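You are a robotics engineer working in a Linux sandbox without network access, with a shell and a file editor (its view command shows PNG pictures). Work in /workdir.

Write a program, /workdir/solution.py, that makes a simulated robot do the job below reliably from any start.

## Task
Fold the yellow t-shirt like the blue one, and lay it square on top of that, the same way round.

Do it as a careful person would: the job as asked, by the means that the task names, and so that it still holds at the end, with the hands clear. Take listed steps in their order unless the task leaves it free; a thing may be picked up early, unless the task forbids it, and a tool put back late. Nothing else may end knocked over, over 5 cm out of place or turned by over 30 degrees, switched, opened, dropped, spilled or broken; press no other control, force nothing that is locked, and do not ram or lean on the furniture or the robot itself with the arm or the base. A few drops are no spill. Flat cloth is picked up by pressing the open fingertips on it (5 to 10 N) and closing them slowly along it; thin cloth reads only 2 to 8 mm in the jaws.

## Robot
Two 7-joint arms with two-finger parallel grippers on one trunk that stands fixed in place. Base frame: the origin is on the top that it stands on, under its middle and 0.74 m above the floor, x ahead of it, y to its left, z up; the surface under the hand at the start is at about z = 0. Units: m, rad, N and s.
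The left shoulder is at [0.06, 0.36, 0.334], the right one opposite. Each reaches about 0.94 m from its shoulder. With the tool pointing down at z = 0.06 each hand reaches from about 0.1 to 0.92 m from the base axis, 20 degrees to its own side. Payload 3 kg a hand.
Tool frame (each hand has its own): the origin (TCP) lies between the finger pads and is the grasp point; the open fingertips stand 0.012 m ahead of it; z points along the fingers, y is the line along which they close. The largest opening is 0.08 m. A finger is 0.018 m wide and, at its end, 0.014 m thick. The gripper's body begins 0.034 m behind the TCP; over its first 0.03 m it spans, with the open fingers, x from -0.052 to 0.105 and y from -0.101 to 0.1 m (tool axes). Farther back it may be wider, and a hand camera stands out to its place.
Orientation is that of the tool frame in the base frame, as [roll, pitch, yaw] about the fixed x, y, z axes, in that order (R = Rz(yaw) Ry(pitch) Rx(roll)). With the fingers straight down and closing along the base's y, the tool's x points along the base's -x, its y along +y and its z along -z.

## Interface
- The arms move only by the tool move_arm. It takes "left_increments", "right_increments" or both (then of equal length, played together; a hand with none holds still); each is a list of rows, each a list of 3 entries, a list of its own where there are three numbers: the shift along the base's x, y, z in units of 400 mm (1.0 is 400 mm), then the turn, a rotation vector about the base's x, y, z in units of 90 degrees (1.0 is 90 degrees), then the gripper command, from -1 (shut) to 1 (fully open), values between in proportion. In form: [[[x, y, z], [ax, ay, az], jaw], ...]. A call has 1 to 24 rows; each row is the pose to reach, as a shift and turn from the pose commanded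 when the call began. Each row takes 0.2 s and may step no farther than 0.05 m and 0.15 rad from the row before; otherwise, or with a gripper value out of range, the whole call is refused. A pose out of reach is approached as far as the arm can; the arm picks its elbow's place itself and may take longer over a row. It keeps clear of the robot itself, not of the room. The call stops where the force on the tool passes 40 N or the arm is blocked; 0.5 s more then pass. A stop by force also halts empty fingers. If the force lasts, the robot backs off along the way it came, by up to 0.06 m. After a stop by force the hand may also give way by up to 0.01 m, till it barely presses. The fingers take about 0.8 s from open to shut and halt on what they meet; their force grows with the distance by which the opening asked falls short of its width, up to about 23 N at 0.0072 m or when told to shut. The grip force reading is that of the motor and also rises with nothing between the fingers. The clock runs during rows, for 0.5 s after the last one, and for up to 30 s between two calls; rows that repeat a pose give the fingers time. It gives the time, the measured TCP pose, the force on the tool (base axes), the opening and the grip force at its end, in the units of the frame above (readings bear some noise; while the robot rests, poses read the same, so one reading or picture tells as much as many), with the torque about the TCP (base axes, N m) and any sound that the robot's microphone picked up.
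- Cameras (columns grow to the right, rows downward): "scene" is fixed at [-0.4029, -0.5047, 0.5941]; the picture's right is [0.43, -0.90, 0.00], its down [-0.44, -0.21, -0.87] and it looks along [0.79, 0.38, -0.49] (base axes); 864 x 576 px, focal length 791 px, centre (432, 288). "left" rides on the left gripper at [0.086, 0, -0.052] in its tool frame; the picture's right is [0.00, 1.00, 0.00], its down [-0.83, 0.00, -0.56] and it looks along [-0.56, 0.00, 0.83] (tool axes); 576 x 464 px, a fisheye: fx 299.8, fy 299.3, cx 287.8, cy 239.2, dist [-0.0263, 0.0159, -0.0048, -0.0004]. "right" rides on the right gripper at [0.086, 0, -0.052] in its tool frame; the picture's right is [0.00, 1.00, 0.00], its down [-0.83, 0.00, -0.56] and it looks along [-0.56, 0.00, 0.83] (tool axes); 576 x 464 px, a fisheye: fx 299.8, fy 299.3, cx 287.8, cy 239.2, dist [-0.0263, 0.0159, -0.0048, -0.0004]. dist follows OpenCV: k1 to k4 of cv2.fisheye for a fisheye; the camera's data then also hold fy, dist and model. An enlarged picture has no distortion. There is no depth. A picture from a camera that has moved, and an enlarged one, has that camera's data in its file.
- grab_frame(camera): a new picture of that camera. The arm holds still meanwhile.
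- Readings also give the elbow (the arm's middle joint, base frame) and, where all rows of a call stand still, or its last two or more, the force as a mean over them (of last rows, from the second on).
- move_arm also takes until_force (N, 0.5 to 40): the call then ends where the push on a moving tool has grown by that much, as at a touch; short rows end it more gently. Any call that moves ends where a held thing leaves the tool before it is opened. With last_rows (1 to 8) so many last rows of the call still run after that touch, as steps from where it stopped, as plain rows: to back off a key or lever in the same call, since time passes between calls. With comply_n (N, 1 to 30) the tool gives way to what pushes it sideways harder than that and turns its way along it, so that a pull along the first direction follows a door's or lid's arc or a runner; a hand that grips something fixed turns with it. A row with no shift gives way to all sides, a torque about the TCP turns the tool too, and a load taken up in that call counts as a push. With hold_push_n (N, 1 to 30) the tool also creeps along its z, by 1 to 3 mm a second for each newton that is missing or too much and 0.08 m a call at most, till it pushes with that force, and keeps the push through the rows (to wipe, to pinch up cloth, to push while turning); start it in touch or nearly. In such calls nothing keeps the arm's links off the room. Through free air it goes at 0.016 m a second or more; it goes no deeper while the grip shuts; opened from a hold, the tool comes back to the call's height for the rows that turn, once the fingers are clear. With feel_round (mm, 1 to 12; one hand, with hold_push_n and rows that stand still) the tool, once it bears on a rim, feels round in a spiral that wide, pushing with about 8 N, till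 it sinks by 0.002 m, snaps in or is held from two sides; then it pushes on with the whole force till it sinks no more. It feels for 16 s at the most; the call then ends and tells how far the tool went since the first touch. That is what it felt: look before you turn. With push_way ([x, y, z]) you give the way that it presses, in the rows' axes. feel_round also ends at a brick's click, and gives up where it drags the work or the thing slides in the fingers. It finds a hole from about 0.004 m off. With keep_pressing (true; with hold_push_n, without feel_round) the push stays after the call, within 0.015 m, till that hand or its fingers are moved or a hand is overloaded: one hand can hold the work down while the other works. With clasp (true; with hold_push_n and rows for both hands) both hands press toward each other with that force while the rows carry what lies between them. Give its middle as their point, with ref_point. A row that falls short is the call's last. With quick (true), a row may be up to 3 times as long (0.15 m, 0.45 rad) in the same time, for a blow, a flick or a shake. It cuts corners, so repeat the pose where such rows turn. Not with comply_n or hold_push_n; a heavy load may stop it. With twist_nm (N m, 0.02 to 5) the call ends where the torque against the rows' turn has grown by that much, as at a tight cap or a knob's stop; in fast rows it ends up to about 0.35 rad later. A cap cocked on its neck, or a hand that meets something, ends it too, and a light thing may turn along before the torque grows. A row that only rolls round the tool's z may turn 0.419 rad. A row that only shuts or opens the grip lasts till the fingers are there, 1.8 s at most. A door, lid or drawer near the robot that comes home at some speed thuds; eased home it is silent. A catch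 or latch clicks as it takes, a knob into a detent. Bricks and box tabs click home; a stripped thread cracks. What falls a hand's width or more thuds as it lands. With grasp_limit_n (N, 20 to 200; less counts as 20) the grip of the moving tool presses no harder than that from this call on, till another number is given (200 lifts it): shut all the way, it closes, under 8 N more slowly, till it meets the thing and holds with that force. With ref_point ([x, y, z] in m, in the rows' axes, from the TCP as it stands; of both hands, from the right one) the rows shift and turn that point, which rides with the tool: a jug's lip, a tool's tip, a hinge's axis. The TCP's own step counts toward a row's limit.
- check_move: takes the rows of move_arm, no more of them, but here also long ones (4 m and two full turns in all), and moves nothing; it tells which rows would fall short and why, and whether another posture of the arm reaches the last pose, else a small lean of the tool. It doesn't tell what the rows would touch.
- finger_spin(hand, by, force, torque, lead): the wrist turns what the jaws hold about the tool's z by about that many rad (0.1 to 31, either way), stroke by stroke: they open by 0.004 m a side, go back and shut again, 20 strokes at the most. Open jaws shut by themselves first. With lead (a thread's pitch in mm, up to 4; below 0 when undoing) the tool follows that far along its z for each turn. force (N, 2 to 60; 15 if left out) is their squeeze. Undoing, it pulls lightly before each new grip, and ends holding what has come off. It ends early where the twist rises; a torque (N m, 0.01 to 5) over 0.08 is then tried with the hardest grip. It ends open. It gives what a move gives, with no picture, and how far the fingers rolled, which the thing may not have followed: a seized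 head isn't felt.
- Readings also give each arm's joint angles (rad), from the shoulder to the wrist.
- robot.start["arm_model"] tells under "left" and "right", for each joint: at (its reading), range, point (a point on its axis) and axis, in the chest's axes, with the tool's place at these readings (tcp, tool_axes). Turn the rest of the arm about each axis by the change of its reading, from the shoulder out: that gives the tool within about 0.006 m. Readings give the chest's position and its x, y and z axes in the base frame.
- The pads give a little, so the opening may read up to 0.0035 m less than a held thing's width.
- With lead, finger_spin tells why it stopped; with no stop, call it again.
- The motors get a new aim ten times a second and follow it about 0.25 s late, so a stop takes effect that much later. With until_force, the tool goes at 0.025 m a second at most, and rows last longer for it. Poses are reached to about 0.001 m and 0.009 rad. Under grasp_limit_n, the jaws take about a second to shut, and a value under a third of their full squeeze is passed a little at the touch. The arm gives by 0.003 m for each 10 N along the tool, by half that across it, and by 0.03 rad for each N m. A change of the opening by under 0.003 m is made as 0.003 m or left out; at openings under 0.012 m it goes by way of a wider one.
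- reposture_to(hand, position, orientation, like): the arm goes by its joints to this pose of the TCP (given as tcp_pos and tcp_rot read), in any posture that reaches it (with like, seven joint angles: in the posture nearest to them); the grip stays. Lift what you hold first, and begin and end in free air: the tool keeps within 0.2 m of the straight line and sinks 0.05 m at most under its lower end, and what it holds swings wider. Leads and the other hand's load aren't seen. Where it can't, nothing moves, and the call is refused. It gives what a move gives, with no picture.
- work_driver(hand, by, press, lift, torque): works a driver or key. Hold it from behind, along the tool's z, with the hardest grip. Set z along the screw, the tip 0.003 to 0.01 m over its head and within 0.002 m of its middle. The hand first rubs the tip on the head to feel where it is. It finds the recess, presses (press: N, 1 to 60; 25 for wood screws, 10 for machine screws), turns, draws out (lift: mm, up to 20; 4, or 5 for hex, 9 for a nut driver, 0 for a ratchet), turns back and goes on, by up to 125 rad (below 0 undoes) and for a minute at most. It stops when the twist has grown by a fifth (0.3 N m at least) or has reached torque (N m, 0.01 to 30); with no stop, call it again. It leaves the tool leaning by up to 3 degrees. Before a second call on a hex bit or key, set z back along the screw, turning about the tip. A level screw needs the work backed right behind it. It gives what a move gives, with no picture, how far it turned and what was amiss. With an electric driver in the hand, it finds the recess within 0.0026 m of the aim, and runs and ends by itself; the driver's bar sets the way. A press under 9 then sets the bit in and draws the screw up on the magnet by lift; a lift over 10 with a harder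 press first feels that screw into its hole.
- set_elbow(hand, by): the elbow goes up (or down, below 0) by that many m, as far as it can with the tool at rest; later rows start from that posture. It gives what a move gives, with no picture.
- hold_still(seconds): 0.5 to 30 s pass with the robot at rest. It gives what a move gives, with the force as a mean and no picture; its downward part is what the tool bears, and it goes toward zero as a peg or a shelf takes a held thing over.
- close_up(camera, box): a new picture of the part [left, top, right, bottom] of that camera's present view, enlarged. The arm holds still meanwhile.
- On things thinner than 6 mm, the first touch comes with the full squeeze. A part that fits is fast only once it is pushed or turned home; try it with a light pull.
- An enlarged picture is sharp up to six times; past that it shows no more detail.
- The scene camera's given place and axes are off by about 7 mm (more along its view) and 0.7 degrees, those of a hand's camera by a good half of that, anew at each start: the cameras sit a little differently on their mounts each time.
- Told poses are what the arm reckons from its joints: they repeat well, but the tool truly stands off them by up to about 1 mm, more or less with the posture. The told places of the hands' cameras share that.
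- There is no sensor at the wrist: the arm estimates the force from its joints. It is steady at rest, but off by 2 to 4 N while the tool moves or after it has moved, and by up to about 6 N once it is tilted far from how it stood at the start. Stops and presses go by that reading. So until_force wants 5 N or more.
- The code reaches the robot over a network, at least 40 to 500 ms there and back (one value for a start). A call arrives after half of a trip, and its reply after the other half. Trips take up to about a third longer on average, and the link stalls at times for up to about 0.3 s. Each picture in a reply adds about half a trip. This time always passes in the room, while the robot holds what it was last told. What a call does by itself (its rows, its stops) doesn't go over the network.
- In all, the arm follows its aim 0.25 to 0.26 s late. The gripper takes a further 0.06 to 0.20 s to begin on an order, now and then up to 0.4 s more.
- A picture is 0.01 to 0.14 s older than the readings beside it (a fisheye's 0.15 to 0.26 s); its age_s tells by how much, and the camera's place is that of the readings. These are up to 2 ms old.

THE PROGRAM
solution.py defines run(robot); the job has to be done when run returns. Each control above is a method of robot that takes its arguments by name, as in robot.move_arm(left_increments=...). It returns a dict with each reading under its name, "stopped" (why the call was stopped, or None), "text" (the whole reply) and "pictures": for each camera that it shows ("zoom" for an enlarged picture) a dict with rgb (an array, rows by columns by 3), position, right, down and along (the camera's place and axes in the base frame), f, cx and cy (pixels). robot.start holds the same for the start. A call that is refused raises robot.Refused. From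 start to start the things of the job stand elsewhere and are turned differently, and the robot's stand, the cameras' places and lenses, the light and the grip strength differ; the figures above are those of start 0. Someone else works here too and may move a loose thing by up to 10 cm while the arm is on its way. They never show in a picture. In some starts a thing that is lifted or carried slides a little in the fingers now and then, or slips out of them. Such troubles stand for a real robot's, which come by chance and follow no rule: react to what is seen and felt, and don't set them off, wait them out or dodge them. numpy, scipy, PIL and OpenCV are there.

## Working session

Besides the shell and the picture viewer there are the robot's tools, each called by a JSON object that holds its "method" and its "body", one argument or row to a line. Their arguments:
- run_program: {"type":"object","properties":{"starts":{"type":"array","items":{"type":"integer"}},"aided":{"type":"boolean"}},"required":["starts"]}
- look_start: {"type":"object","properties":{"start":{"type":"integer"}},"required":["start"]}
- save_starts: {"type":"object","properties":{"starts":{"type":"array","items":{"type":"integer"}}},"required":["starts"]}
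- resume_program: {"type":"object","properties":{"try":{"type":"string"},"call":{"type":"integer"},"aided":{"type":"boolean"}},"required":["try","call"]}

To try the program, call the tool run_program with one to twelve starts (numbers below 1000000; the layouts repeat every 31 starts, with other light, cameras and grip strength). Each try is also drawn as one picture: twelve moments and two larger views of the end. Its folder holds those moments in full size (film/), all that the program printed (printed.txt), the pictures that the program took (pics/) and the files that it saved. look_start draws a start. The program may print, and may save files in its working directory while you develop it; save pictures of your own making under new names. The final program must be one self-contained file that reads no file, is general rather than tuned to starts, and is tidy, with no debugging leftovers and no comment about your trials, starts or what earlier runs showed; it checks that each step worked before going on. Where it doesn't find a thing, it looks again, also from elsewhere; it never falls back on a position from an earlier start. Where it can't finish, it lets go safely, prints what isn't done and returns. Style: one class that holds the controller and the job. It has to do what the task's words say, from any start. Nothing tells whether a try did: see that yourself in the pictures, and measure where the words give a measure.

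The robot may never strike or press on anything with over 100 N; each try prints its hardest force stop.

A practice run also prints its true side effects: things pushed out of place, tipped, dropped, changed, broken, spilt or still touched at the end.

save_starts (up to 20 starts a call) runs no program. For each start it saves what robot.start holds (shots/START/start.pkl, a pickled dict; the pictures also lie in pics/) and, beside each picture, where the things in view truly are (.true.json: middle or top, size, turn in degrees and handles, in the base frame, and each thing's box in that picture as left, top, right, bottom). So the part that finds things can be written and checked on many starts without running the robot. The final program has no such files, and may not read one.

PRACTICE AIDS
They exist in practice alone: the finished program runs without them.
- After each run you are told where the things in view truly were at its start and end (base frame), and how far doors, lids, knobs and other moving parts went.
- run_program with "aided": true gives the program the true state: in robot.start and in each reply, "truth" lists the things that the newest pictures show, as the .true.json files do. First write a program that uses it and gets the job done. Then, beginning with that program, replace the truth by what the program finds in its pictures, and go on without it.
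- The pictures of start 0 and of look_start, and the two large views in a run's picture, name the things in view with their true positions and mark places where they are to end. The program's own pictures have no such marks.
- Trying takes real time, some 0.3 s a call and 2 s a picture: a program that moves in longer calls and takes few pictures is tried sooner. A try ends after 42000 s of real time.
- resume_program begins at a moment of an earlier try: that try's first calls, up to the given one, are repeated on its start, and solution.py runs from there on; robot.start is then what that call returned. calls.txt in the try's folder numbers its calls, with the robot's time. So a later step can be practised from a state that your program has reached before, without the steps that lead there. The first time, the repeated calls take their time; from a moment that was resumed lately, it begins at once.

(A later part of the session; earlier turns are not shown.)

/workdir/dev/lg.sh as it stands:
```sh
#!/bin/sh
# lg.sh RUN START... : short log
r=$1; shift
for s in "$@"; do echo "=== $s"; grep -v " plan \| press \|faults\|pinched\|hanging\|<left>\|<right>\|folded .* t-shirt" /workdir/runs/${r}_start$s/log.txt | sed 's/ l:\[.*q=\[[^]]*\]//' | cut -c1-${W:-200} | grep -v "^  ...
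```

```bash
cd /workdir; diff <(cat tmp/src_024/*.py) <(cat src/*.py) | head -250
```

```text
50,52c50,52
< WIDTHS = (0.196, 0.19)
< # How far its hem ends short of its shoulders.
< HEM_SHORT = 0.008
---
> WIDTHS = (0.18, 0.176)
> # How far its hem is laid short of its shoulders, with the collar down and with the collar up.
> HEM_SHORT = (0.03, 0.022)
60,61c60,61
< # the back of that line keeps its place, and the roll that sets the other finger lower.
< Grip = namedtuple("Grip", "place out gap level anchored roll", defaults=(0.0, True, 0.0))
---
> # the back of that line keeps its place, the roll that sets the other finger lower, and the least that it must catch.
> Grip = namedtuple("Grip", "place out gap level anchored roll least", defaults=(0.0, True, 0.0, 0.0008))
453c453
<         lines = np.percentile(side[np.abs(depth - np.percentile(depth, 99.5) + 0.055) < 0.015], [99, 1]) + [-0.02, 0.02]
---
>         lines = np.percentile(side[np.abs(depth - np.percentile(depth, 99.5) + 0.055) < 0.015], [99, 1]) + [-0.023, 0.023]
664c664
<         lowest = {h: TIP + 0.0015 + np.abs(goal[4:6]) @ [0.009, goal[6] / 2 + 0.01] for h, goal in goals.items()}
---
>         lowest = {h: 0.0015 + np.abs(tool_axes(goal[3:6])[2]) @ [0.009, goal[6] / 2 + 0.01, TIP] for h, goal in goals.items()}
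701,702c701,703
<         if not all(self.holds(h) for h in grips):
<             raise Trouble("a pinch came up empty")
---
>         if not all(self.holds(h, grip.least) for h, grip in grips.items()):
>             self.put({h: self.pose[h] + np.outer([0, 1], [*(0.03 * grip.out), 0.03, 0, 0, 0, 0]) for h, grip in grips.items()})
>             raise Trouble("a pinch caught too little")
723,724c724,725
<     def holds(self, hand):
<         return self.opening[hand] == 0 and 0.0008 < self.state[hand + "_width"] < 0.025
---
>     def holds(self, hand, least=0.0008):
>         return self.opening[hand] == 0 and least < self.state[hand + "_width"] < 0.025
959,960c960,961
<         cloth = [(outward, neck * left, -0.03) for outward in (0, 0.245) for left in (-0.197, -0.09, 0.02, 0.12, 0.22)]
<         return self.find_spot(0.37, 0.335, cloth + [(0.335, neck * 0.118, 0.03)], [(0.02, 0.19), (0.02, -0.19)])
---
>         cloth = [(outward, neck * left, -0.03) for outward in (0, 0.235) for left in (-0.197, -0.09, 0.02, 0.12, 0.22)]
>         return self.find_spot(0.37, 0.33, cloth + [(0.325, neck * 0.118, 0.025)], [(0.02, 0.19), (0.02, -0.19)])
977c978
<         return Grip(self.within(mask, lie.collar + [0.05, 0.11] @ lie.frame, 0.012), lie.frame[1], 0.04, anchored=False)
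---
>         return Grip(self.within(mask, lie.collar + [0.05, 0.101] @ lie.frame, 0.012), lie.frame[1], 0.04, anchored=False)
1004c1005
<             if clean and front < 0.5 and 0.075 < near_top < 0.112 and 0.2 < near_hem + far_hem < 0.27:
---
>             if clean and front < 0.5 and 0.072 < near_top < 0.102 and 0.212 < near_hem + far_hem < 0.26:
1008c1009
<             hem = self.within(mask, corner - 0.048 * out - 0.014 * lie.frame[0], 0.011)
---
>             hem = self.within(mask, corner - 0.064 * out - 0.014 * lie.frame[0], 0.011)
1020c1021
<         top = lie.collar + [0.03, np.clip(WIDTHS[0] - lie.shape[0], 0.097, 0.11)] @ lie.frame
---
>         top = lie.collar + [0.03, np.clip(WIDTHS[0] - lie.shape[0], 0.086, 0.1)] @ lie.frame
1046c1047
<             if not (0.38 < strip.length < 0.45 and 0.155 < strip.width < 0.21):
---
>             if not (0.402 < strip.length < 0.45 and 0.155 < strip.width < 0.197):
1059c1060
<     def end_grips(self, mask, out, bite):
---
>     def end_grips(self, mask, out, bite, thickness):
1064,1065c1065,1066
<         level = 0.14 * bite
<         return [Grip(end + (inner + gap / 2 - end @ out) * out, out, gap, level, roll=0.11) for end, gap in zip(ends, gaps)], inner
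---
>         return [Grip(end + (inner + gap / 2 - end @ out) * out, out, gap, 0.8 * thickness, True, thickness / (gap + 0.014),
>                      0.7 * thickness) for end, gap in zip(ends, gaps)], inner
1072c1073
<         pair, inner = self.end_grips(mask, out, 0.025)
---
>         pair, inner = self.end_grips(mask, out, 0.03, 0.0027)
1074c1075
<         landing = rest.mean(0) + (0.028 + HEM_SHORT * (-1 if self.face_up else 1)) * out
---
>         landing = rest.mean(0) + (0.022 + (-HEM_SHORT[1] if self.face_up else HEM_SHORT[0])) * out
1075a1077,1078
>         pulls = np.maximum(abs(landing[1]) - np.array([0.225, 0.25, 0.275, 0.2]), 0.0) / abs(out[1])
>         crease = landing + (radius + 0.01) * out + np.outer([-0.09, 0, 0.09], left_of(out))
1077,1079c1080,1081
<         for limit, order in product((0.26, 0.23, 0.19), (1, -1)):
<             pull = max(abs(landing[1]) - limit, 0.0) / abs(out[1])
<             stations = [(0.3 * pull - 0.015, 0.075, 0), (pull - 0.045, 0.13, 0)]
---
>         for order, pull in product((1, -1), sorted(pulls, key=lambda pull: -min(self.room_at(crease + pull * out).min(), 0.015))):
>             stations = [(0.3 * pull - 0.015, 0.075, 0), (pull + min(pull, 0.028) - 0.045, 0.13, 0)]
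1087c1089
<         route = self.take(*options, easy=2.0)
---
>         route = self.take(*options[:5], easy=3.0)
1089,1091c1091,1102
<         self.follow({h: poses[:3] for h, poses in route.items()}, 0.03)
<         shift = self.end_shift(rest, -out)
<         self.put({h: poses[3:] + np.outer([0.6, 1, 1, 1], np.r_[shift, np.zeros(5)]) for h, poses in route.items()})
---
>         shift = np.zeros(2)
>         for first in (0, 1, 1):
>             for poses in route.values():
>                 poses[1, :2] -= (shift @ out) * out
>             self.follow({h: poses[first:3] for h, poses in route.items()}, 0.03)
>             if not all(self.holds(h) for h in HANDS):
>                 raise Mess("the shirt slipped from the fingers")
>             shift = self.end_shift(rest, -out)
>             if shift @ out > -0.018:
>                 break
>         route = {h: poses[3:] + np.outer([0.6, 1, 1, 1], np.r_[shift, np.zeros(5)]) for h, poses in route.items()}
>         self.put(self.clear([(route, [HOLDING] * 4)]))
1142c1153
<         places = {h: self.placed(middles, angles, (box.length / 2 - 0.02, side * 0.075)) for h, side in zip(hands, (1, -1))}
---
>         places = {h: self.placed(middles, angles, (box.length / 2 - 0.02, side * 0.07)) for h, side in zip(hands, (1, -1))}
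1156c1167
<                     ((0.98, 1.2), (0.98, 0.95), (0.78, 0.76), (0.42, 0.52), (0.12, 0.2), (0.0, 0.04))]
---
>                     ((1.08, 1.2), (1.08, 0.95), (0.84, 0.76), (0.46, 0.5), (0.16, 0.17), (0.0, 0.02))]
1177c1188
<         pair, inner = self.end_grips(mask, out, 0.042)
---
>         pair, inner = self.end_grips(mask, out, 0.02 + HEM_SHORT[int(self.face_up)], 0.007)
1180c1191
<         goal = self.pile.middle + (0.003 + inner - (fold + tips) / 2) * along(self.pile.heading)
---
>         goal = self.pile.middle + (0.01 + inner - (fold + tips) / 2) * along(self.pile.heading)
```

```bash
cd /workdir; cat dev/crop.py; W=220 dev/lg.sh 024 3 13 12 | grep -v "survey\|slanting\|state length\|state span"
```

```text
"""crop.py out cols 'run_start:index,index' ... : rectified crops of zoom pictures around the yellow shirt"""
import sys; sys.path[:0]=['/workdir/dev','/workdir']
import numpy as np, cv2, glob, vis, os
from solution import *
x=ShirtFolder.__new__(ShirtFolder); ims=[]; cols=int(sys.argv[2]); R=float(os.environ.get('R',.16)); N=int(os.environ.get('N',400))
for a in sys.argv[3:]:
    r,ks=a.split(':'); z=sorted(glob.glob(f"/workdir/runs/{r.replace('_','_start')}/pics/*zoom.png"))
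    for k in map(int,ks.split(',')):
        p=vis.load(z[k]); m=x.yellow(x.top_view(p,.03)); c=MAP[m].mean(0) if m.any() else np.array([.3,0])
        g=np.stack(np.meshgrid(c[0]+np.linspace(R,-R,N),c[1]+np.linspace(R,-R,N),indexing='ij'),2)
        im=np.ascontiguousarray(x.sample(p,np.dstack([g,np.full(g.shape[:2],0.03)]))[...,::-1])
        cv2.putText(im,f'{r} {os.path.basename(z[k])[:3]}',(4,16),0,.55,(255,0,255),1); ims.append(im)
ims+=[ims[0]*0]*(-len(ims)%cols)
cv2.imwrite(sys.argv[1],np.vstack([np.hstack(ims[i:i+cols]) for i in range(0,len(ims),cols)]))
=== 3
 146.7  1183 lie shape=[0.1   0.164 0.156 0.122 0.404 0.437 0.103 0.481] error=0.005 front=0.369
 192.5  1415 lie shape=[ 0.095  0.105  0.167  0.16   0.425  0.439 -0.029  0.491] error=0.003 front=0.921
 234.1  1667 lie shape=[0.098 0.111 0.157 0.131 0.428 0.442 0.002 0.557] error=0.003 front=0.294
 260.3  1784 strip box=[ 0.324 -0.371 -1.584  0.426  0.194] over=0.019
 287.8  1954 strip box=[ 0.325 -0.371 -1.581  0.425  0.194] over=0.019
 309.0  2036 strip box=[ 0.324 -0.371 -1.588  0.425  0.194] over=0.006
 309.0  2036 half up=False landing=[ 0.319 -0.545] radius=0.182
 333.7  2118 hem shift=[-0.015 -0.018] spans=[0.158 0.154]
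 333.7  2121 hem shift=[-0.025 -0.024] spans=[0.178 0.154]
 355.1  2186 packet box=[ 0.313 -0.203 -1.637  0.216  0.201] front=0.165 offset=[0.018 0.018] over=0.009 fill=1.006
 355.1  2186 stages best=[ 0.029  0.358 -0.163 -0.037  1.6  ]
 374.0  2271 packet box=[ 0.36  -0.162 -0.094  0.215  0.201] front=0.243 offset=[ 0.002 -0.001] over=0.011 fill=1.006
 374.0  2271 stages best=[ 0.006  0.36  -0.162 -0.094  0.   ]
 374.0  2271 carry length=0.224 hang=0.169 turn=0.04 gaps=[0.052 0.05 ]
 393.4  2379 folding off=[0. 0.] pile=[0.337 0.113 3.088 0.206 0.17 ] end=[-1.635  0.04  -0.296  1.517 -0.055  0.   ]
 397.9  2428 <scene> cross -0.002 [[0.44, 0.049, 0.26], [0.442, 0.16, 0.265], [0.438, 0.167, 0.228], [0.445, 0.12, 0.176]] neck [0.455, 0.115, 0.258] open 0.09 top 0.279 
 397.9  2428 state film
 401.1  2459 <scene> cross -0.001 [[0.347, 0.054, 0.148], [0.35, 0.164, 0.156], [0.345, 0.171, 0.116], [0.366, 0.125, 0.072]] neck [0.362, 0.118, 0.147] open 0.18 top 0.167 
 401.1  2459 state film
 415.5  2570 packet box=[0.329 0.106 3.088 0.197 0.201] front=0.892 offset=[0.002 0.009] over=0.004 fill=1.011
 415.5  2570 square shift=[0.007 0.007] turn=-0.001
=== 13
  73.3   744 STOP stopped in row 4 (right hand): the force on the tool changed by as much as was asked; the commanded pose now lies on the row's line, as far 
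 140.8  1221 lie shape=[0.112 0.131 0.15  0.116 0.426 0.433 0.012 0.852] error=0.004 front=0.37
 180.5  1449 lie shape=[ 0.094  0.095  0.163  0.163  0.419  0.443 -0.014  0.984] error=0.003 front=0.921
 219.4  1679 lie shape=[0.099 0.118 0.151 0.142 0.432 0.436 0.002 0.99 ] error=0.004 front=0.24
 247.7  1804 strip box=[ 0.359  0.241 -1.738  0.421  0.19 ] over=0.011
 247.7  1804 half up=True landing=[0.389 0.432] radius=0.186
 270.0  1877 hem shift=[-0.015  0.01 ] spans=[0.167 0.16 ]
 270.0  1881 hem shift=[-0.01   0.014] spans=[0.163 0.16 ]
 294.2  1949 packet box=[0.343 0.191 1.413 0.202 0.204] front=0.893 offset=[-0.003  0.004] over=0.006 fill=1.008
 294.2  1949 stages best=[ 0.027  0.373  0.131  0.213 -1.2  ]
 311.1  2020 packet box=[0.373 0.137 0.313 0.204 0.204] front=0.603 offset=[-0.003  0.005] over=0.006 fill=1.009
 311.1  2020 stages best=[0.015 0.373 0.137 0.313 0.   ]
 311.1  2020 carry length=0.208 hang=0.156 turn=-0.439 gaps=[0.056 0.05 ]
 328.2  2089 folding off=[0. 0.] pile=[ 0.302 -0.22  -0.126  0.204  0.168] end=[-1.697 -0.13   0.     1.468 -0.034  0.236]
 334.7  2161 <scene> cross 0.0 [[0.215, -0.148, 0.24], [0.199, -0.268, 0.25], [0.195, -0.269, 0.164], [0.209, -0.176, 0.115]] neck [0.209, -0.208, 0.27] open 0.09 top 0.274 
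 334.7  2161 state film
 338.2  2197 <scene> cross 0.001 [[0.302, -0.16, 0.133], [0.286, -0.279, 0.148], [0.249, -0.258, 0.051], [0.215, -0.172, 0.047]] neck [0.303, -0.219, 0.164] open 0.22 top 0.168 
 338.2  2197 state film
 353.1  2285 packet box=[ 0.292 -0.211 -0.185  0.202  0.21 ] front=0.487 offset=[-0.01   0.002] over=0.006 fill=1.014
 353.1  2285 square shift=[ 0.009 -0.009] turn=0.059
=== 12
  10.0    10 short ['left hand out of reach, approached as far as the arm can: row 10 (row 10: the arm would meet the other arm; short by 0.005 m and 0.0 rad)']
  10.0    10 state TROUBLE shake_out a hand fell short of its way
  98.8  1356 STOP stopped in row 6 (right hand): the force on the tool changed by as much as was asked; the commanded pose now lies on the row's line, as far 
 170.9  1799 lie shape=[0.104 0.149 0.151 0.073 0.378 0.424 0.067 0.574] error=0.009 front=0.334
 217.1  2003 lie shape=[ 0.098  0.1    0.168  0.169  0.42   0.443 -0.008  0.614] error=0.004 front=0.844
 259.1  2211 lie shape=[ 0.097  0.133  0.149  0.136  0.432  0.441 -0.059  0.87 ] error=0.003 front=0.335
 288.0  2311 strip box=[ 0.365 -0.096 -1.559  0.424  0.192] over=0.005
 288.0  2311 half up=False landing=[ 0.37  -0.274] radius=0.182
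 309.9  2379 hem shift=[-0.006 -0.017] spans=[0.137 0.132]
 309.9  2381 hem shift=[-0.019 -0.017] spans=[0.151 0.132]
 332.1  2436 packet box=[ 0.362 -0.206 -1.585  0.207  0.2  ] front=0.173 offset=[-0.018  0.002] over=0.013 fill=1.009
 332.1  2436 stages best=[ 0.031  0.422 -0.006 -2.785 -1.2  ]
 351.5  2517 packet box=[ 0.424 -0.001 -2.744  0.213  0.198] front=0.188 offset=[-0.015  0.005] over=0.011 fill=1.013
 351.5  2517 stages best=[ 0.004  0.424 -0.001 -2.744  0.   ]
 351.5  2517 carry length=0.224 hang=0.172 turn=0.147 gaps=[0.058 0.05 ]
 371.6  2593 folding off=[0. 0.] pile=[ 0.316 -0.506  0.545  0.204  0.169] end=[-1.001 -0.305 -0.13   2.117 -0.12   0.033]
 379.6  2682 <scene> cross -0.002 [[0.187, -0.493, 0.28], [0.25, -0.605, 0.281], [0.222, -0.543, 0.182], [0.246, -0.61, 0.199]] neck [0.233, -0.599, 0.273] open 0.08 top 0.287 
 379.6  2682 state film
 383.8  2732 state film
 396.5  2793 packet box=[ 0.322 -0.503  0.577  0.2    0.192] front=0.276 offset=[-0.006 -0.005] over=0.012 fill=1.016
 396.5  2793 square shift=[-0.005 -0.003] turn=-0.032
```

```bash
cd /workdir; W=220 dev/lg.sh 025 5 11 8 25 19 29| grep -v "survey\|slanting\|state length\|state span"
```

```text
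=== 5
 111.4   879 STOP stopped in row 6 (left hand): the force on the tool changed by as much as was asked; the commanded pose now lies on the row's line, as far a
 123.9   974 lie shape=[0.075 0.155 0.148 0.112 0.403 0.428 0.105 0.801] error=0.004 front=0.338
 159.9  1193 lie shape=[0.091 0.089 0.162 0.153 0.422 0.439 0.057 0.592] error=0.003 front=0.733
 200.0  1411 lie shape=[0.089 0.11  0.152 0.125 0.426 0.439 0.055 0.738] error=0.002 front=0.247
 231.6  1559 strip box=[ 0.311 -0.378 -1.674  0.423  0.171] over=0.009
 231.6  1559 half up=False landing=[ 0.291 -0.541] radius=0.173
 257.0  1686 hem shift=[0.005 0.023] spans=[0.127 0.122]
 257.0  1688 hem shift=[-0.001  0.022] spans=[0.132 0.122]
 280.5  1779 packet box=[ 0.336 -0.151 -1.728  0.213  0.176] front=0.35 offset=[ 0.019 -0.017] over=0.01 fill=1.013
 280.5  1779 stages best=[ 0.027  0.351 -0.111 -0.128  1.6  ]
 297.7  1881 packet box=[ 0.348 -0.115 -0.173  0.214  0.175] front=0.307 offset=[0.001 0.018] over=0.01 fill=1.014
 297.7  1881 stages best=[ 0.007  0.348 -0.115 -0.173  0.   ]
 297.7  1881 carry length=0.222 hang=0.162 turn=0.031 gaps=[0.07  0.058]
 315.7  2022 folding off=[0. 0.] pile=[0.313 0.237 3.    0.204 0.169] end=[-1.82  -0.272 -0.513  1.429 -0.18  -0.009]
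 321.2  2107 state film
 323.8  2147 state film
 339.1  2312 packet box=[0.292 0.243 3.025 0.199 0.179] front=0.629 offset=[-0.006  0.002] over=0.004 fill=1.013
 339.1  2312 square shift=[ 0.021 -0.006] turn=-0.025
 353.6  2409 packet box=[0.309 0.238 3.003 0.202 0.182] front=0.494 offset=[ 0.009 -0.008] over=0.003 fill=1.008
 353.6  2409 square shift=[ 0.004 -0.002] turn=-0.003
=== 11
  76.4   753 STOP stopped in row 6 (right hand): the force on the tool changed by as much as was asked; the commanded pose now lies on the row's line, as far 
 136.5  1151 lie shape=[0.094 0.171 0.149 0.11  0.408 0.436 0.066 0.876] error=0.004 front=0.25
 170.5  1322 lie shape=[0.082 0.071 0.159 0.178 0.433 0.437 0.056 0.943] error=0.003 front=0.572
 208.3  1536 lie shape=[ 0.09   0.101  0.157  0.144  0.435  0.437 -0.099  0.813] error=0.003 front=0.315
 232.8  1643 strip box=[ 0.346 -0.078 -1.611  0.42   0.164] over=0.006
 232.8  1643 half up=False landing=[ 0.34 -0.24] radius=0.171
 261.3  1778 hem shift=[ 0.012 -0.007] spans=[0.124 0.112]
 261.3  1781 hem shift=[-0.004  0.002] spans=[0.113 0.112]
 283.8  1926 packet box=[ 0.341 -0.213 -1.623  0.21   0.182] front=0.235 offset=[ 0.012 -0.017] over=0.01 fill=0.997
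 283.8  1926 stages best=[ 0.033  0.476 -0.053  3.06  -1.6  ]
 301.7  2036 packet box=[ 0.473 -0.048 -3.161  0.22   0.182] front=0.251 offset=[ 0.017 -0.019] over=0.01 fill=0.998
 301.7  2036 stages best=[ 0.004  0.473 -0.048  3.122  0.   ]
 301.7  2036 carry length=0.228 hang=0.165 turn=-0.523 gaps=[0.074 0.058]
 318.2  2137 folding off=[0. 0.] pile=[ 0.295 -0.46  -0.543  0.202  0.168] end=[-2.128 -0.323  0.307  1.025 -0.046  0.176]
 324.5  2232 <scene> cross -0.001 [[0.201, -0.375, 0.275], [0.171, -0.452, 0.27], [0.196, -0.373, 0.18], [0.144, -0.434, 0.22]] neck [0.17, -0.407, 0.273] open 0.08 top 0.287 rect [[0.124, -0.452], [0.152, -0.485], [0.24
 324.5  2232 state film
 327.9  2286 state film
 344.5  2440 packet box=[ 0.287 -0.461 -0.68   0.197  0.174] front=0.616 offset=[-0.012 -0.011] over=0.005 fill=1.01
 344.5  2440 square shift=[0.008 0.001] turn=0.137
 356.3  2535 packet box=[ 0.291 -0.459 -0.611  0.196  0.184] front=0.299 offset=[-0.006 -0.018] over=0.006 fill=1.009
 356.3  2535 square shift=[ 0.004 -0.002] turn=0.069
=== 8
  71.5   679 STOP stopped in row 6 (left hand): the force on the tool changed by as much as was asked; the commanded pose now lies on the row's line, as far a
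 130.9  1137 STOP stopped in row 4 (left hand): the force on the tool changed by as much as was asked; the commanded pose now lies on the row's line, as far a
 158.8  1404 STOP stopped in row 3 (left hand): the force on the tool changed by as much as was asked; the commanded pose now lies on the row's line, as far a
 185.2  1637 STOP stopped in row 6 (left hand): the force on the tool changed by as much as was asked; the commanded pose now lies on the row's line, as far a
 248.6  2018 lie shape=[0.082 0.179 0.14  0.104 0.421 0.428 0.061 0.864] error=0.004 front=0.262
 289.4  2228 lie shape=[0.086 0.078 0.161 0.155 0.424 0.44  0.004 0.65 ] error=0.003 front=0.854
 329.6  2455 lie shape=[0.086 0.102 0.151 0.129 0.431 0.441 0.037 0.769] error=0.003 front=0.319
 355.9  2557 strip box=[ 0.306 -0.377 -1.645  0.423  0.163] over=0.011
 355.9  2557 half up=False landing=[ 0.292 -0.541] radius=0.172
 373.8  2655 hem shift=[0.014 0.007] spans=[0.129 0.119]
 373.8  2657 hem shift=[-0.004  0.001] spans=[0.124 0.119]
 393.4  2758 packet box=[ 0.324 -0.165 -1.658  0.207  0.179] front=0.258 offset=[-0.01   0.015] over=0.012 fill=1.011
 393.4  2758 stages best=[ 0.028  0.354 -0.125 -0.058  1.6  ]
 410.5  2848 packet box=[ 0.345 -0.122 -0.098  0.206  0.179] front=0.321 offset=[-0.017  0.001] over=0.012 fill=1.012
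 410.5  2848 stages best=[ 0.014  0.345 -0.122 -0.098  0.   ]
 410.5  2848 carry length=0.215 hang=0.157 turn=0.341 gaps=[0.058 0.059]
 426.9  2929 folding off=[0. 0.] pile=[ 0.26   0.11  -2.898  0.203  0.168] end=[-1.315  0.347 -0.324  1.815 -0.346 -0.035]
 432.0  2995 state film
 435.4  3044 state film
 448.6  3143 packet box=[ 0.239  0.114 -2.997  0.202  0.178] front=0.432 offset=[-0.004 -0.019] over=0.006 fill=1.002
 448.6  3143 square shift=[ 0.02  -0.004] turn=0.098
 470.5  3236 packet box=[ 0.245  0.113 -2.986  0.214  0.182] front=0.12 offset=[-0.01 -0.02] over=0.009 fill=0.997
 470.5  3236 square shift=[ 0.014 -0.003] turn=0.088
 494.9  3315 packet box=[ 0.248  0.114 -3.01   0.219  0.18 ] front=0.2 offset=[-0.011 -0.002] over=0.012 fill=1.001
 494.9  3315 square shift=[ 0.011 -0.004] turn=0.111
 508.3  3383 packet box=[ 0.252  0.114 -3.009  0.224  0.179] front=0.206 offset=[-0.02 -0.01] over=0.012 fill=0.996
 508.3  3383 square shift=[ 0.008 -0.004] turn=0.11
 521.8  3447 packet box=[ 0.255  0.114 -2.992  0.227  0.179] front=0.203 offset=[-0.015 -0.015] over=0.012 fill=0.99
 521.8  3447 square shift=[ 0.005 -0.003] turn=0.094
 529.7  3488 state TROUBLE square_up the shirt does not lie square on the pile
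 534.3  3502 packet box=[ 0.257  0.114 -2.975  0.228  0.179] front=0.214 offset=[ 0.004 -0.018] over=0.012 fill=0.991
 534.3  3502 square shift=[ 0.003 -0.003] turn=0.077
=== 25
  81.8   705 STOP stopped in row 6 (left hand): the force on the tool changed by as much as was asked; the commanded pose now lies on the row's line, as far a
 115.3   859 STOP stopped in row 2 (right hand): the force on the tool passed its limit at 53 N (the readings are from after the stop); the commanded pose is 
 150.7  1152 lie shape=[0.093 0.159 0.159 0.127 0.404 0.43  0.202 0.264] error=0.005 front=0.294
 193.5  1379 lie shape=[ 0.091  0.075  0.16   0.154  0.426  0.444 -0.01   0.372] error=0.002 front=0.661
 237.1  1600 lie shape=[0.089 0.117 0.155 0.132 0.426 0.445 0.126 0.402] error=0.002 front=0.377
 266.2  1714 strip box=[ 0.292 -0.397 -1.648  0.425  0.177] over=0.011
 266.2  1715 half up=False landing=[ 0.281 -0.557] radius=0.172
 288.4  1847 hem shift=[-0.002  0.01 ] spans=[0.14  0.135]
 288.4  1852 hem shift=[-0.01   0.009] spans=[0.137 0.135]
 306.0  1935 packet box=[ 0.306 -0.159 -1.697  0.221  0.182] front=0.397 offset=[-0.007 -0.018] over=0.013 fill=1.015
 306.0  1935 stages best=[ 0.033  0.306 -0.079  0.103  1.8  ]
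 327.3  2069 packet box=[ 0.312 -0.083  0.043  0.22   0.184] front=0.278 offset=[0.    0.019] over=0.014 fill=1.013
 327.3  2069 stages best=[ 0.005  0.312 -0.083  0.043  0.   ]
 327.3  2069 carry length=0.228 hang=0.167 turn=-0.565 gaps=[0.063 0.058]
 350.1  2182 folding off=[0. 0.] pile=[0.222 0.166 2.62  0.206 0.172] end=[-2.227 -0.403 -0.543  1.061 -0.219 -0.04 ]
 354.3  2251 <scene> cross -0.001 [[0.301, 0.085, 0.269], [0.344, 0.147, 0.262], [0.362, 0.197, 0.23], [0.343, 0.144, 0.2]] neck [0.336, 0.104, 0.252] open 0.09 top 0.269 rect [[0.37, 0.2], [0.319, 0.201], [0.249, 0.044]
 354.3  2251 state film
 358.3  2307 <scene> cross -0.001 [[0.214, 0.138, 0.155], [0.254, 0.199, 0.148], [0.269, 0.251, 0.119], [0.259, 0.193, 0.09]] neck [0.245, 0.157, 0.136] open 0.18 top 0.155 rect [[0.356, 0.187], [0.275, 0.258], [0.182, 0
 358.3  2307 state film
 373.9  2431 packet box=[0.213 0.177 2.711 0.193 0.18 ] front=0.564 offset=[-0.004 -0.007] over=0.017 fill=0.999
 373.9  2431 square shift=[ 0.009 -0.012] turn=-0.091
 390.7  2530 packet box=[0.218 0.174 2.729 0.193 0.187] front=0.296 offset=[0.011 0.009] over=0.014 fill=0.977
 390.7  2530 square shift=[ 0.004 -0.009] turn=-0.109
 406.6  2607 packet box=[0.219 0.172 2.723 0.195 0.19 ] front=0.426 offset=[ 0.002 -0.02 ] over=0.014 fill=0.97
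 406.6  2607 square shift=[ 0.003 -0.007] turn=-0.103
 422.3  2695 packet box=[0.219 0.172 2.717 0.196 0.189] front=0.282 offset=[0.02  0.016] over=0.012 fill=0.969
 422.3  2695 square shift=[ 0.003 -0.007] turn=-0.097
 437.6  2769 packet box=[0.219 0.173 2.729 0.196 0.191] front=0.422 offset=[-0.02   0.005] over=0.012 fill=0.967
 437.6  2769 square shift=[ 0.003 -0.007] turn=-0.109
 447.6  2823 state TROUBLE square_up the shirt does not lie square on the pile
 452.3  2847 packet box=[0.22  0.172 2.709 0.197 0.19 ] front=0.36 offset=[0.018 0.012] over=0.013 fill=0.965
 452.3  2847 square shift=[ 0.003 -0.007] turn=-0.089
 467.5  2926 packet box=[0.22  0.173 2.719 0.197 0.192] front=0.258 offset=[0.02  0.013] over=0.011 fill=0.96
 467.5  2926 square shift=[ 0.002 -0.007] turn=-0.099
 483.5  3007 packet box=[0.22  0.172 2.724 0.198 0.193] front=0.398 offset=[ 0.009 -0.015] over=0.012 fill=0.949
 483.5  3007 square shift=[ 0.002 -0.007] turn=-0.104
 499.6  3084 packet box=[0.22  0.173 2.731 0.197 0.193] front=0.289 offset=[0.02  0.014] over=0.011 fill=0.955
 499.6  3084 square shift=[ 0.002 -0.007] turn=-0.111
 514.1  3164 packet box=[0.22  0.172 2.705 0.199 0.191] front=0.26 offset=[ 0.011 -0.014] over=0.011 fill=0.95
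 514.1  3164 square shift=[ 0.002 -0.006] turn=-0.085
 524.0  3229 state TROUBLE square_up the shirt does not lie square on the pile
 528.6  3253 packet box=[0.221 0.168 2.703 0.197 0.195] front=0.282 offset=[-0.02  -0.006] over=0.009 fill=0.944
 528.6  3253 square shift=[ 0.001 -0.003] turn=-0.083
 543.1  3322 packet box=[0.221 0.167 2.677 0.199 0.193] front=0.267 offset=[-0.011  0.006] over=0.01 fill=0.944
 543.1  3322 square shift=[ 0.002 -0.002] turn=-0.057
=== 19
  80.6   724 STOP stopped in row 2 (right hand): the force on the tool changed by as much as was asked; the commanded pose now lies on the row's line, as far 
 114.9  1102 STOP stopped in row 3 (right hand): the force on the tool changed by as much as was asked; the commanded pose now lies on the row's line, as far 
 204.6  1700 STOP stopped in row 6 (right hand): the force on the tool changed by as much as was asked; the commanded pose now lies on the row's line, as far 
 217.2  1779 lie shape=[0.089 0.146 0.143 0.114 0.415 0.433 0.019 0.957] error=0.004 front=0.315
 244.9  1903 strip box=[ 0.295  0.338 -1.591  0.415  0.174] over=0.008
 244.9  1903 half up=True landing=[0.297 0.558] radius=0.197
 272.2  2066 hem shift=[ 0.005 -0.007] spans=[0.154 0.136]
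 272.2  2070 hem shift=[ 0.004 -0.003] spans=[0.138 0.136]
 301.0  2192 packet box=[0.295 0.136 1.588 0.212 0.187] front=0.746 offset=[-0.012  0.012] over=0.009 fill=1.001
 301.0  2192 stages best=[ 0.028  0.355  0.116  0.188 -1.4  ]
 320.4  2289 packet box=[0.351 0.117 0.267 0.211 0.189] front=0.745 offset=[-0.011  0.016] over=0.009 fill=0.995
 320.4  2289 stages best=[0.017 0.351 0.117 0.267 0.   ]
 320.4  2289 carry length=0.218 hang=0.161 turn=0.205 gaps=[0.05  0.059]
 346.3  2513 state TROUBLE stack a pinch caught too little
 357.3  2542 packet box=[0.36  0.122 0.235 0.217 0.187] front=0.502 offset=[-0.012  0.015] over=0.015 fill=0.993
 357.3  2542 stages best=[0.005 0.36  0.122 0.235 0.   ]
 357.3  2542 carry length=0.23 hang=0.16 turn=0.236 gaps=[0.05 0.08]
 397.7  2767 state TROUBLE stack a pinch caught too little
 409.3  2788 packet box=[0.362 0.126 0.199 0.217 0.186] front=0.461 offset=[0.002 0.013] over=0.013 fill=0.996
 409.3  2788 stages best=[0.004 0.362 0.126 0.199 0.   ]
 409.3  2788 carry length=0.229 hang=0.155 turn=0.267 gaps=[0.05 0.08]
 433.5  2924 folding off=[0. 0.] pile=[ 0.195 -0.148  0.466  0.207  0.171] end=[-1.112 -0.188 -0.052  2.007 -0.102  0.28 ]
 442.1  3035 <scene> cross -0.012 [[0.055, -0.139, 0.247], [0.166, -0.089, 0.043], [0.077, -0.201, 0.154], [0.05, -0.186, 0.12]] neck [0.116, -0.219, 0.227] open 0.18 top 0.269 rect [[-0.03, -0.191], [0.11, -0.294], [0.1
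 442.1  3035 state film
 445.4  3085 state film
 455.4  3161 packet box=[ 0.193 -0.141  0.263  0.219  0.193] front=0.141 offset=[-0.011  0.004] over=0.026 fill=0.952
 455.4  3161 square shift=[ 0.001 -0.007] turn=0.203
 470.4  3265 packet box=[ 0.191 -0.151  0.779  0.201  0.206] front=0.277 offset=[ 0.001 -0.014] over=0.024 fill=0.958
 470.4  3265 square shift=[0.003 0.003] turn=-0.313
 484.8  3336 packet box=[ 0.192 -0.143  0.682  0.198  0.211] front=0.248 offset=[ 0.02  -0.011] over=0.019 fill=0.961
 484.8  3336 square shift=[ 0.003 -0.005] turn=-0.216
 501.0  3414 packet box=[ 0.192 -0.144  0.627  0.197  0.218] front=0.345 offset=[ 0.013 -0.011] over=0.018 fill=0.951
 501.0  3414 square shift=[ 0.002 -0.004] turn=-0.161
 525.7  3477 packet box=[ 0.192 -0.144  0.616  0.197  0.218] front=0.403 offset=[ 0.013 -0.012] over=0.018 fill=0.952
 525.7  3477 square shift=[ 0.003 -0.004] turn=-0.15
 539.2  3507 state TROUBLE square_up the shirt does not lie square on the pile
 548.4  3526 packet box=[ 0.192 -0.145  0.628  0.197  0.219] front=0.427 offset=[ 0.013 -0.012] over=0.019 fill=0.953
 548.4  3526 square shift=[ 0.002 -0.003] turn=-0.162
 573.7  3592 packet box=[ 0.192 -0.144  0.625  0.197  0.219] front=0.392 offset=[ 0.013 -0.012] over=0.019 fill=0.947
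 573.7  3592 square shift=[ 0.003 -0.004] turn=-0.159
 600.2  3654 packet box=[ 0.192 -0.144  0.624  0.197  0.219] front=0.444 offset=[ 0.014 -0.011] over=0.019 fill=0.947
 600.2  3654 square shift=[ 0.003 -0.004] turn=-0.158
 617.1  3719 packet box=[ 0.192 -0.144  0.604  0.197  0.219] front=0.288 offset=[ 0.011 -0.012] over=0.019 fill=0.946
 617.1  3719 square shift=[ 0.003 -0.004] turn=-0.138
 631.0  3763 packet box=[ 0.192 -0.144  0.61   0.196  0.219] front=0.244 offset=[ 0.011 -0.012] over=0.019 fill=0.948
 631.0  3763 square shift=[ 0.003 -0.004] turn=-0.144
 641.5  3798 state TROUBLE square_up the shirt does not lie square on the pile
 646.4  3815 packet box=[ 0.192 -0.144  0.61   0.197  0.219] front=0.249 offset=[ 0.012 -0.012] over=0.02 fill=0.946
 646.4  3815 square shift=[ 0.003 -0.004] turn=-0.144
 663.2  3869 packet box=[ 0.192 -0.144  0.603  0.197  0.219] front=0.299 offset=[ 0.011 -0.012] over=0.02 fill=0.948
 663.2  3869 square shift=[ 0.003 -0.004] turn=-0.137
 680.0  3930 packet box=[ 0.192 -0.144  0.611  0.196  0.22 ] front=0.243 offset=[ 0.011 -0.011] over=0.019 fill=0.945
 680.0  3930 square shift=[ 0.003 -0.004] turn=-0.145
 696.7  3985 packet box=[ 0.192 -0.144  0.61   0.196  0.22 ] front=0.251 offset=[ 0.012 -0.012] over=0.019 fill=0.946
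 696.7  3985 square shift=[ 0.003 -0.004] turn=-0.144
 713.1  4055 packet box=[ 0.192 -0.145  0.609  0.197  0.22 ] front=0.229 offset=[ 0.012 -0.012] over=0.02 fill=0.945
 713.1  4055 square shift=[ 0.003 -0.003] turn=-0.143
 724.4  4112 state TROUBLE square_up the shirt does not lie square on the pile
 724.4  4112 enough
=== 29
  17.8    55 STOP stopped in row 6 (left hand): the force on the tool changed by as much as was asked; the commanded pose now lies on the row's line, as far a
  80.1   763 STOP stopped in row 4 (right hand): the held thing left the tool; the commanded pose is now the measured one
  80.1   763 state TROUBLE shake_out the shirt slipped from the fingers
 172.9  1529 STOP stopped in row 3 (left hand): the force on the tool changed by as much as was asked; the commanded pose now lies on the row's line, as far a
 203.2  1746 STOP stopped in row 2 (left hand): the force on the tool changed by as much as was asked; the commanded pose now lies on the row's line, as far a
 286.6  2252 STOP stopped in row 6 (left hand): the force on the tool changed by as much as was asked; the commanded pose now lies on the row's line, as far a
 300.2  2331 lie shape=[0.089 0.136 0.154 0.125 0.392 0.429 0.041 0.615] error=0.005 front=1.0
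 342.5  2550 lie shape=[ 0.088  0.09   0.16   0.135  0.425  0.429 -0.023  0.622] error=0.003 front=0.324
 370.7  2661 strip box=[ 0.312 -0.374 -1.641  0.416  0.169] over=0.007
 370.7  2661 half up=False landing=[ 0.297 -0.533] radius=0.171
 398.5  2766 state TROUBLE fold_in_half a pinch caught too little
 407.0  2773 strip box=[ 0.312 -0.375 -1.643  0.415  0.171] over=0.007
 407.0  2774 half up=False landing=[ 0.297 -0.533] radius=0.169
 434.4  2896 hem shift=[-0.022 -0.009] spans=[0.139 0.123]
 434.4  2902 hem shift=[-0.028 -0.003] spans=[0.136 0.123]
 461.5  2971 packet box=[ 0.296 -0.203 -1.527  0.215  0.181] front=0.309 offset=[-0.018 -0.008] over=0.01 fill=0.997
 461.5  2971 stages best=[ 0.031  0.371 -0.183 -0.127  1.4  ]
 482.7  3075 packet box=[ 0.371 -0.179 -0.172  0.215  0.182] front=0.24 offset=[-0.006 -0.008] over=0.011 fill=1.003
 482.7  3075 stages best=[ 0.016  0.371 -0.179 -0.172  0.   ]
 482.7  3075 carry length=0.224 hang=0.155 turn=-0.366 gaps=[0.058 0.067]
 509.2  3240 state TROUBLE stack a pinch caught too little
 523.5  3261 packet box=[ 0.372 -0.183 -0.135  0.208  0.181] front=0.319 offset=[-0.017 -0.004] over=0.01 fill=1.003
 523.5  3261 stages best=[ 0.007  0.372 -0.183 -0.135  0.   ]
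 523.5  3261 carry length=0.214 hang=0.143 turn=-0.403 gaps=[0.058 0.068]
 550.7  3415 state TROUBLE stack a pinch caught too little
 566.0  3435 packet box=[ 0.374 -0.185 -0.08   0.203  0.182] front=0.381 offset=[-0.02  -0.001] over=0.014 fill=1.002
 566.0  3435 stages best=[ 0.006  0.374 -0.185 -0.08   0.   ]
 566.0  3435 carry length=0.213 hang=0.126 turn=-0.459 gaps=[0.058 0.079]
 596.1  3627 state TROUBLE stack a pinch caught too little
 596.1  3627 enough
```

```bash
cd /workdir; for r in 024_start3 024_start13 024_start12 025_start5 025_start11 025_start8 025_start25; do echo $r $(ls runs/$r/pics/*zoom.png | wc -l); done; N=380 R=.15 python dev/crop.py tmp/a.png 4 024_3:-5,-2,-1 024_12:-1 024_13:-4,-2,-1 024_12:-2 025_5:-4,-3,-2 025_11:-2
```

```text
024_start3 12
024_start13 10
024_start12 11
025_start5 11
025_start11 11
025_start8 16
025_start25 21
```

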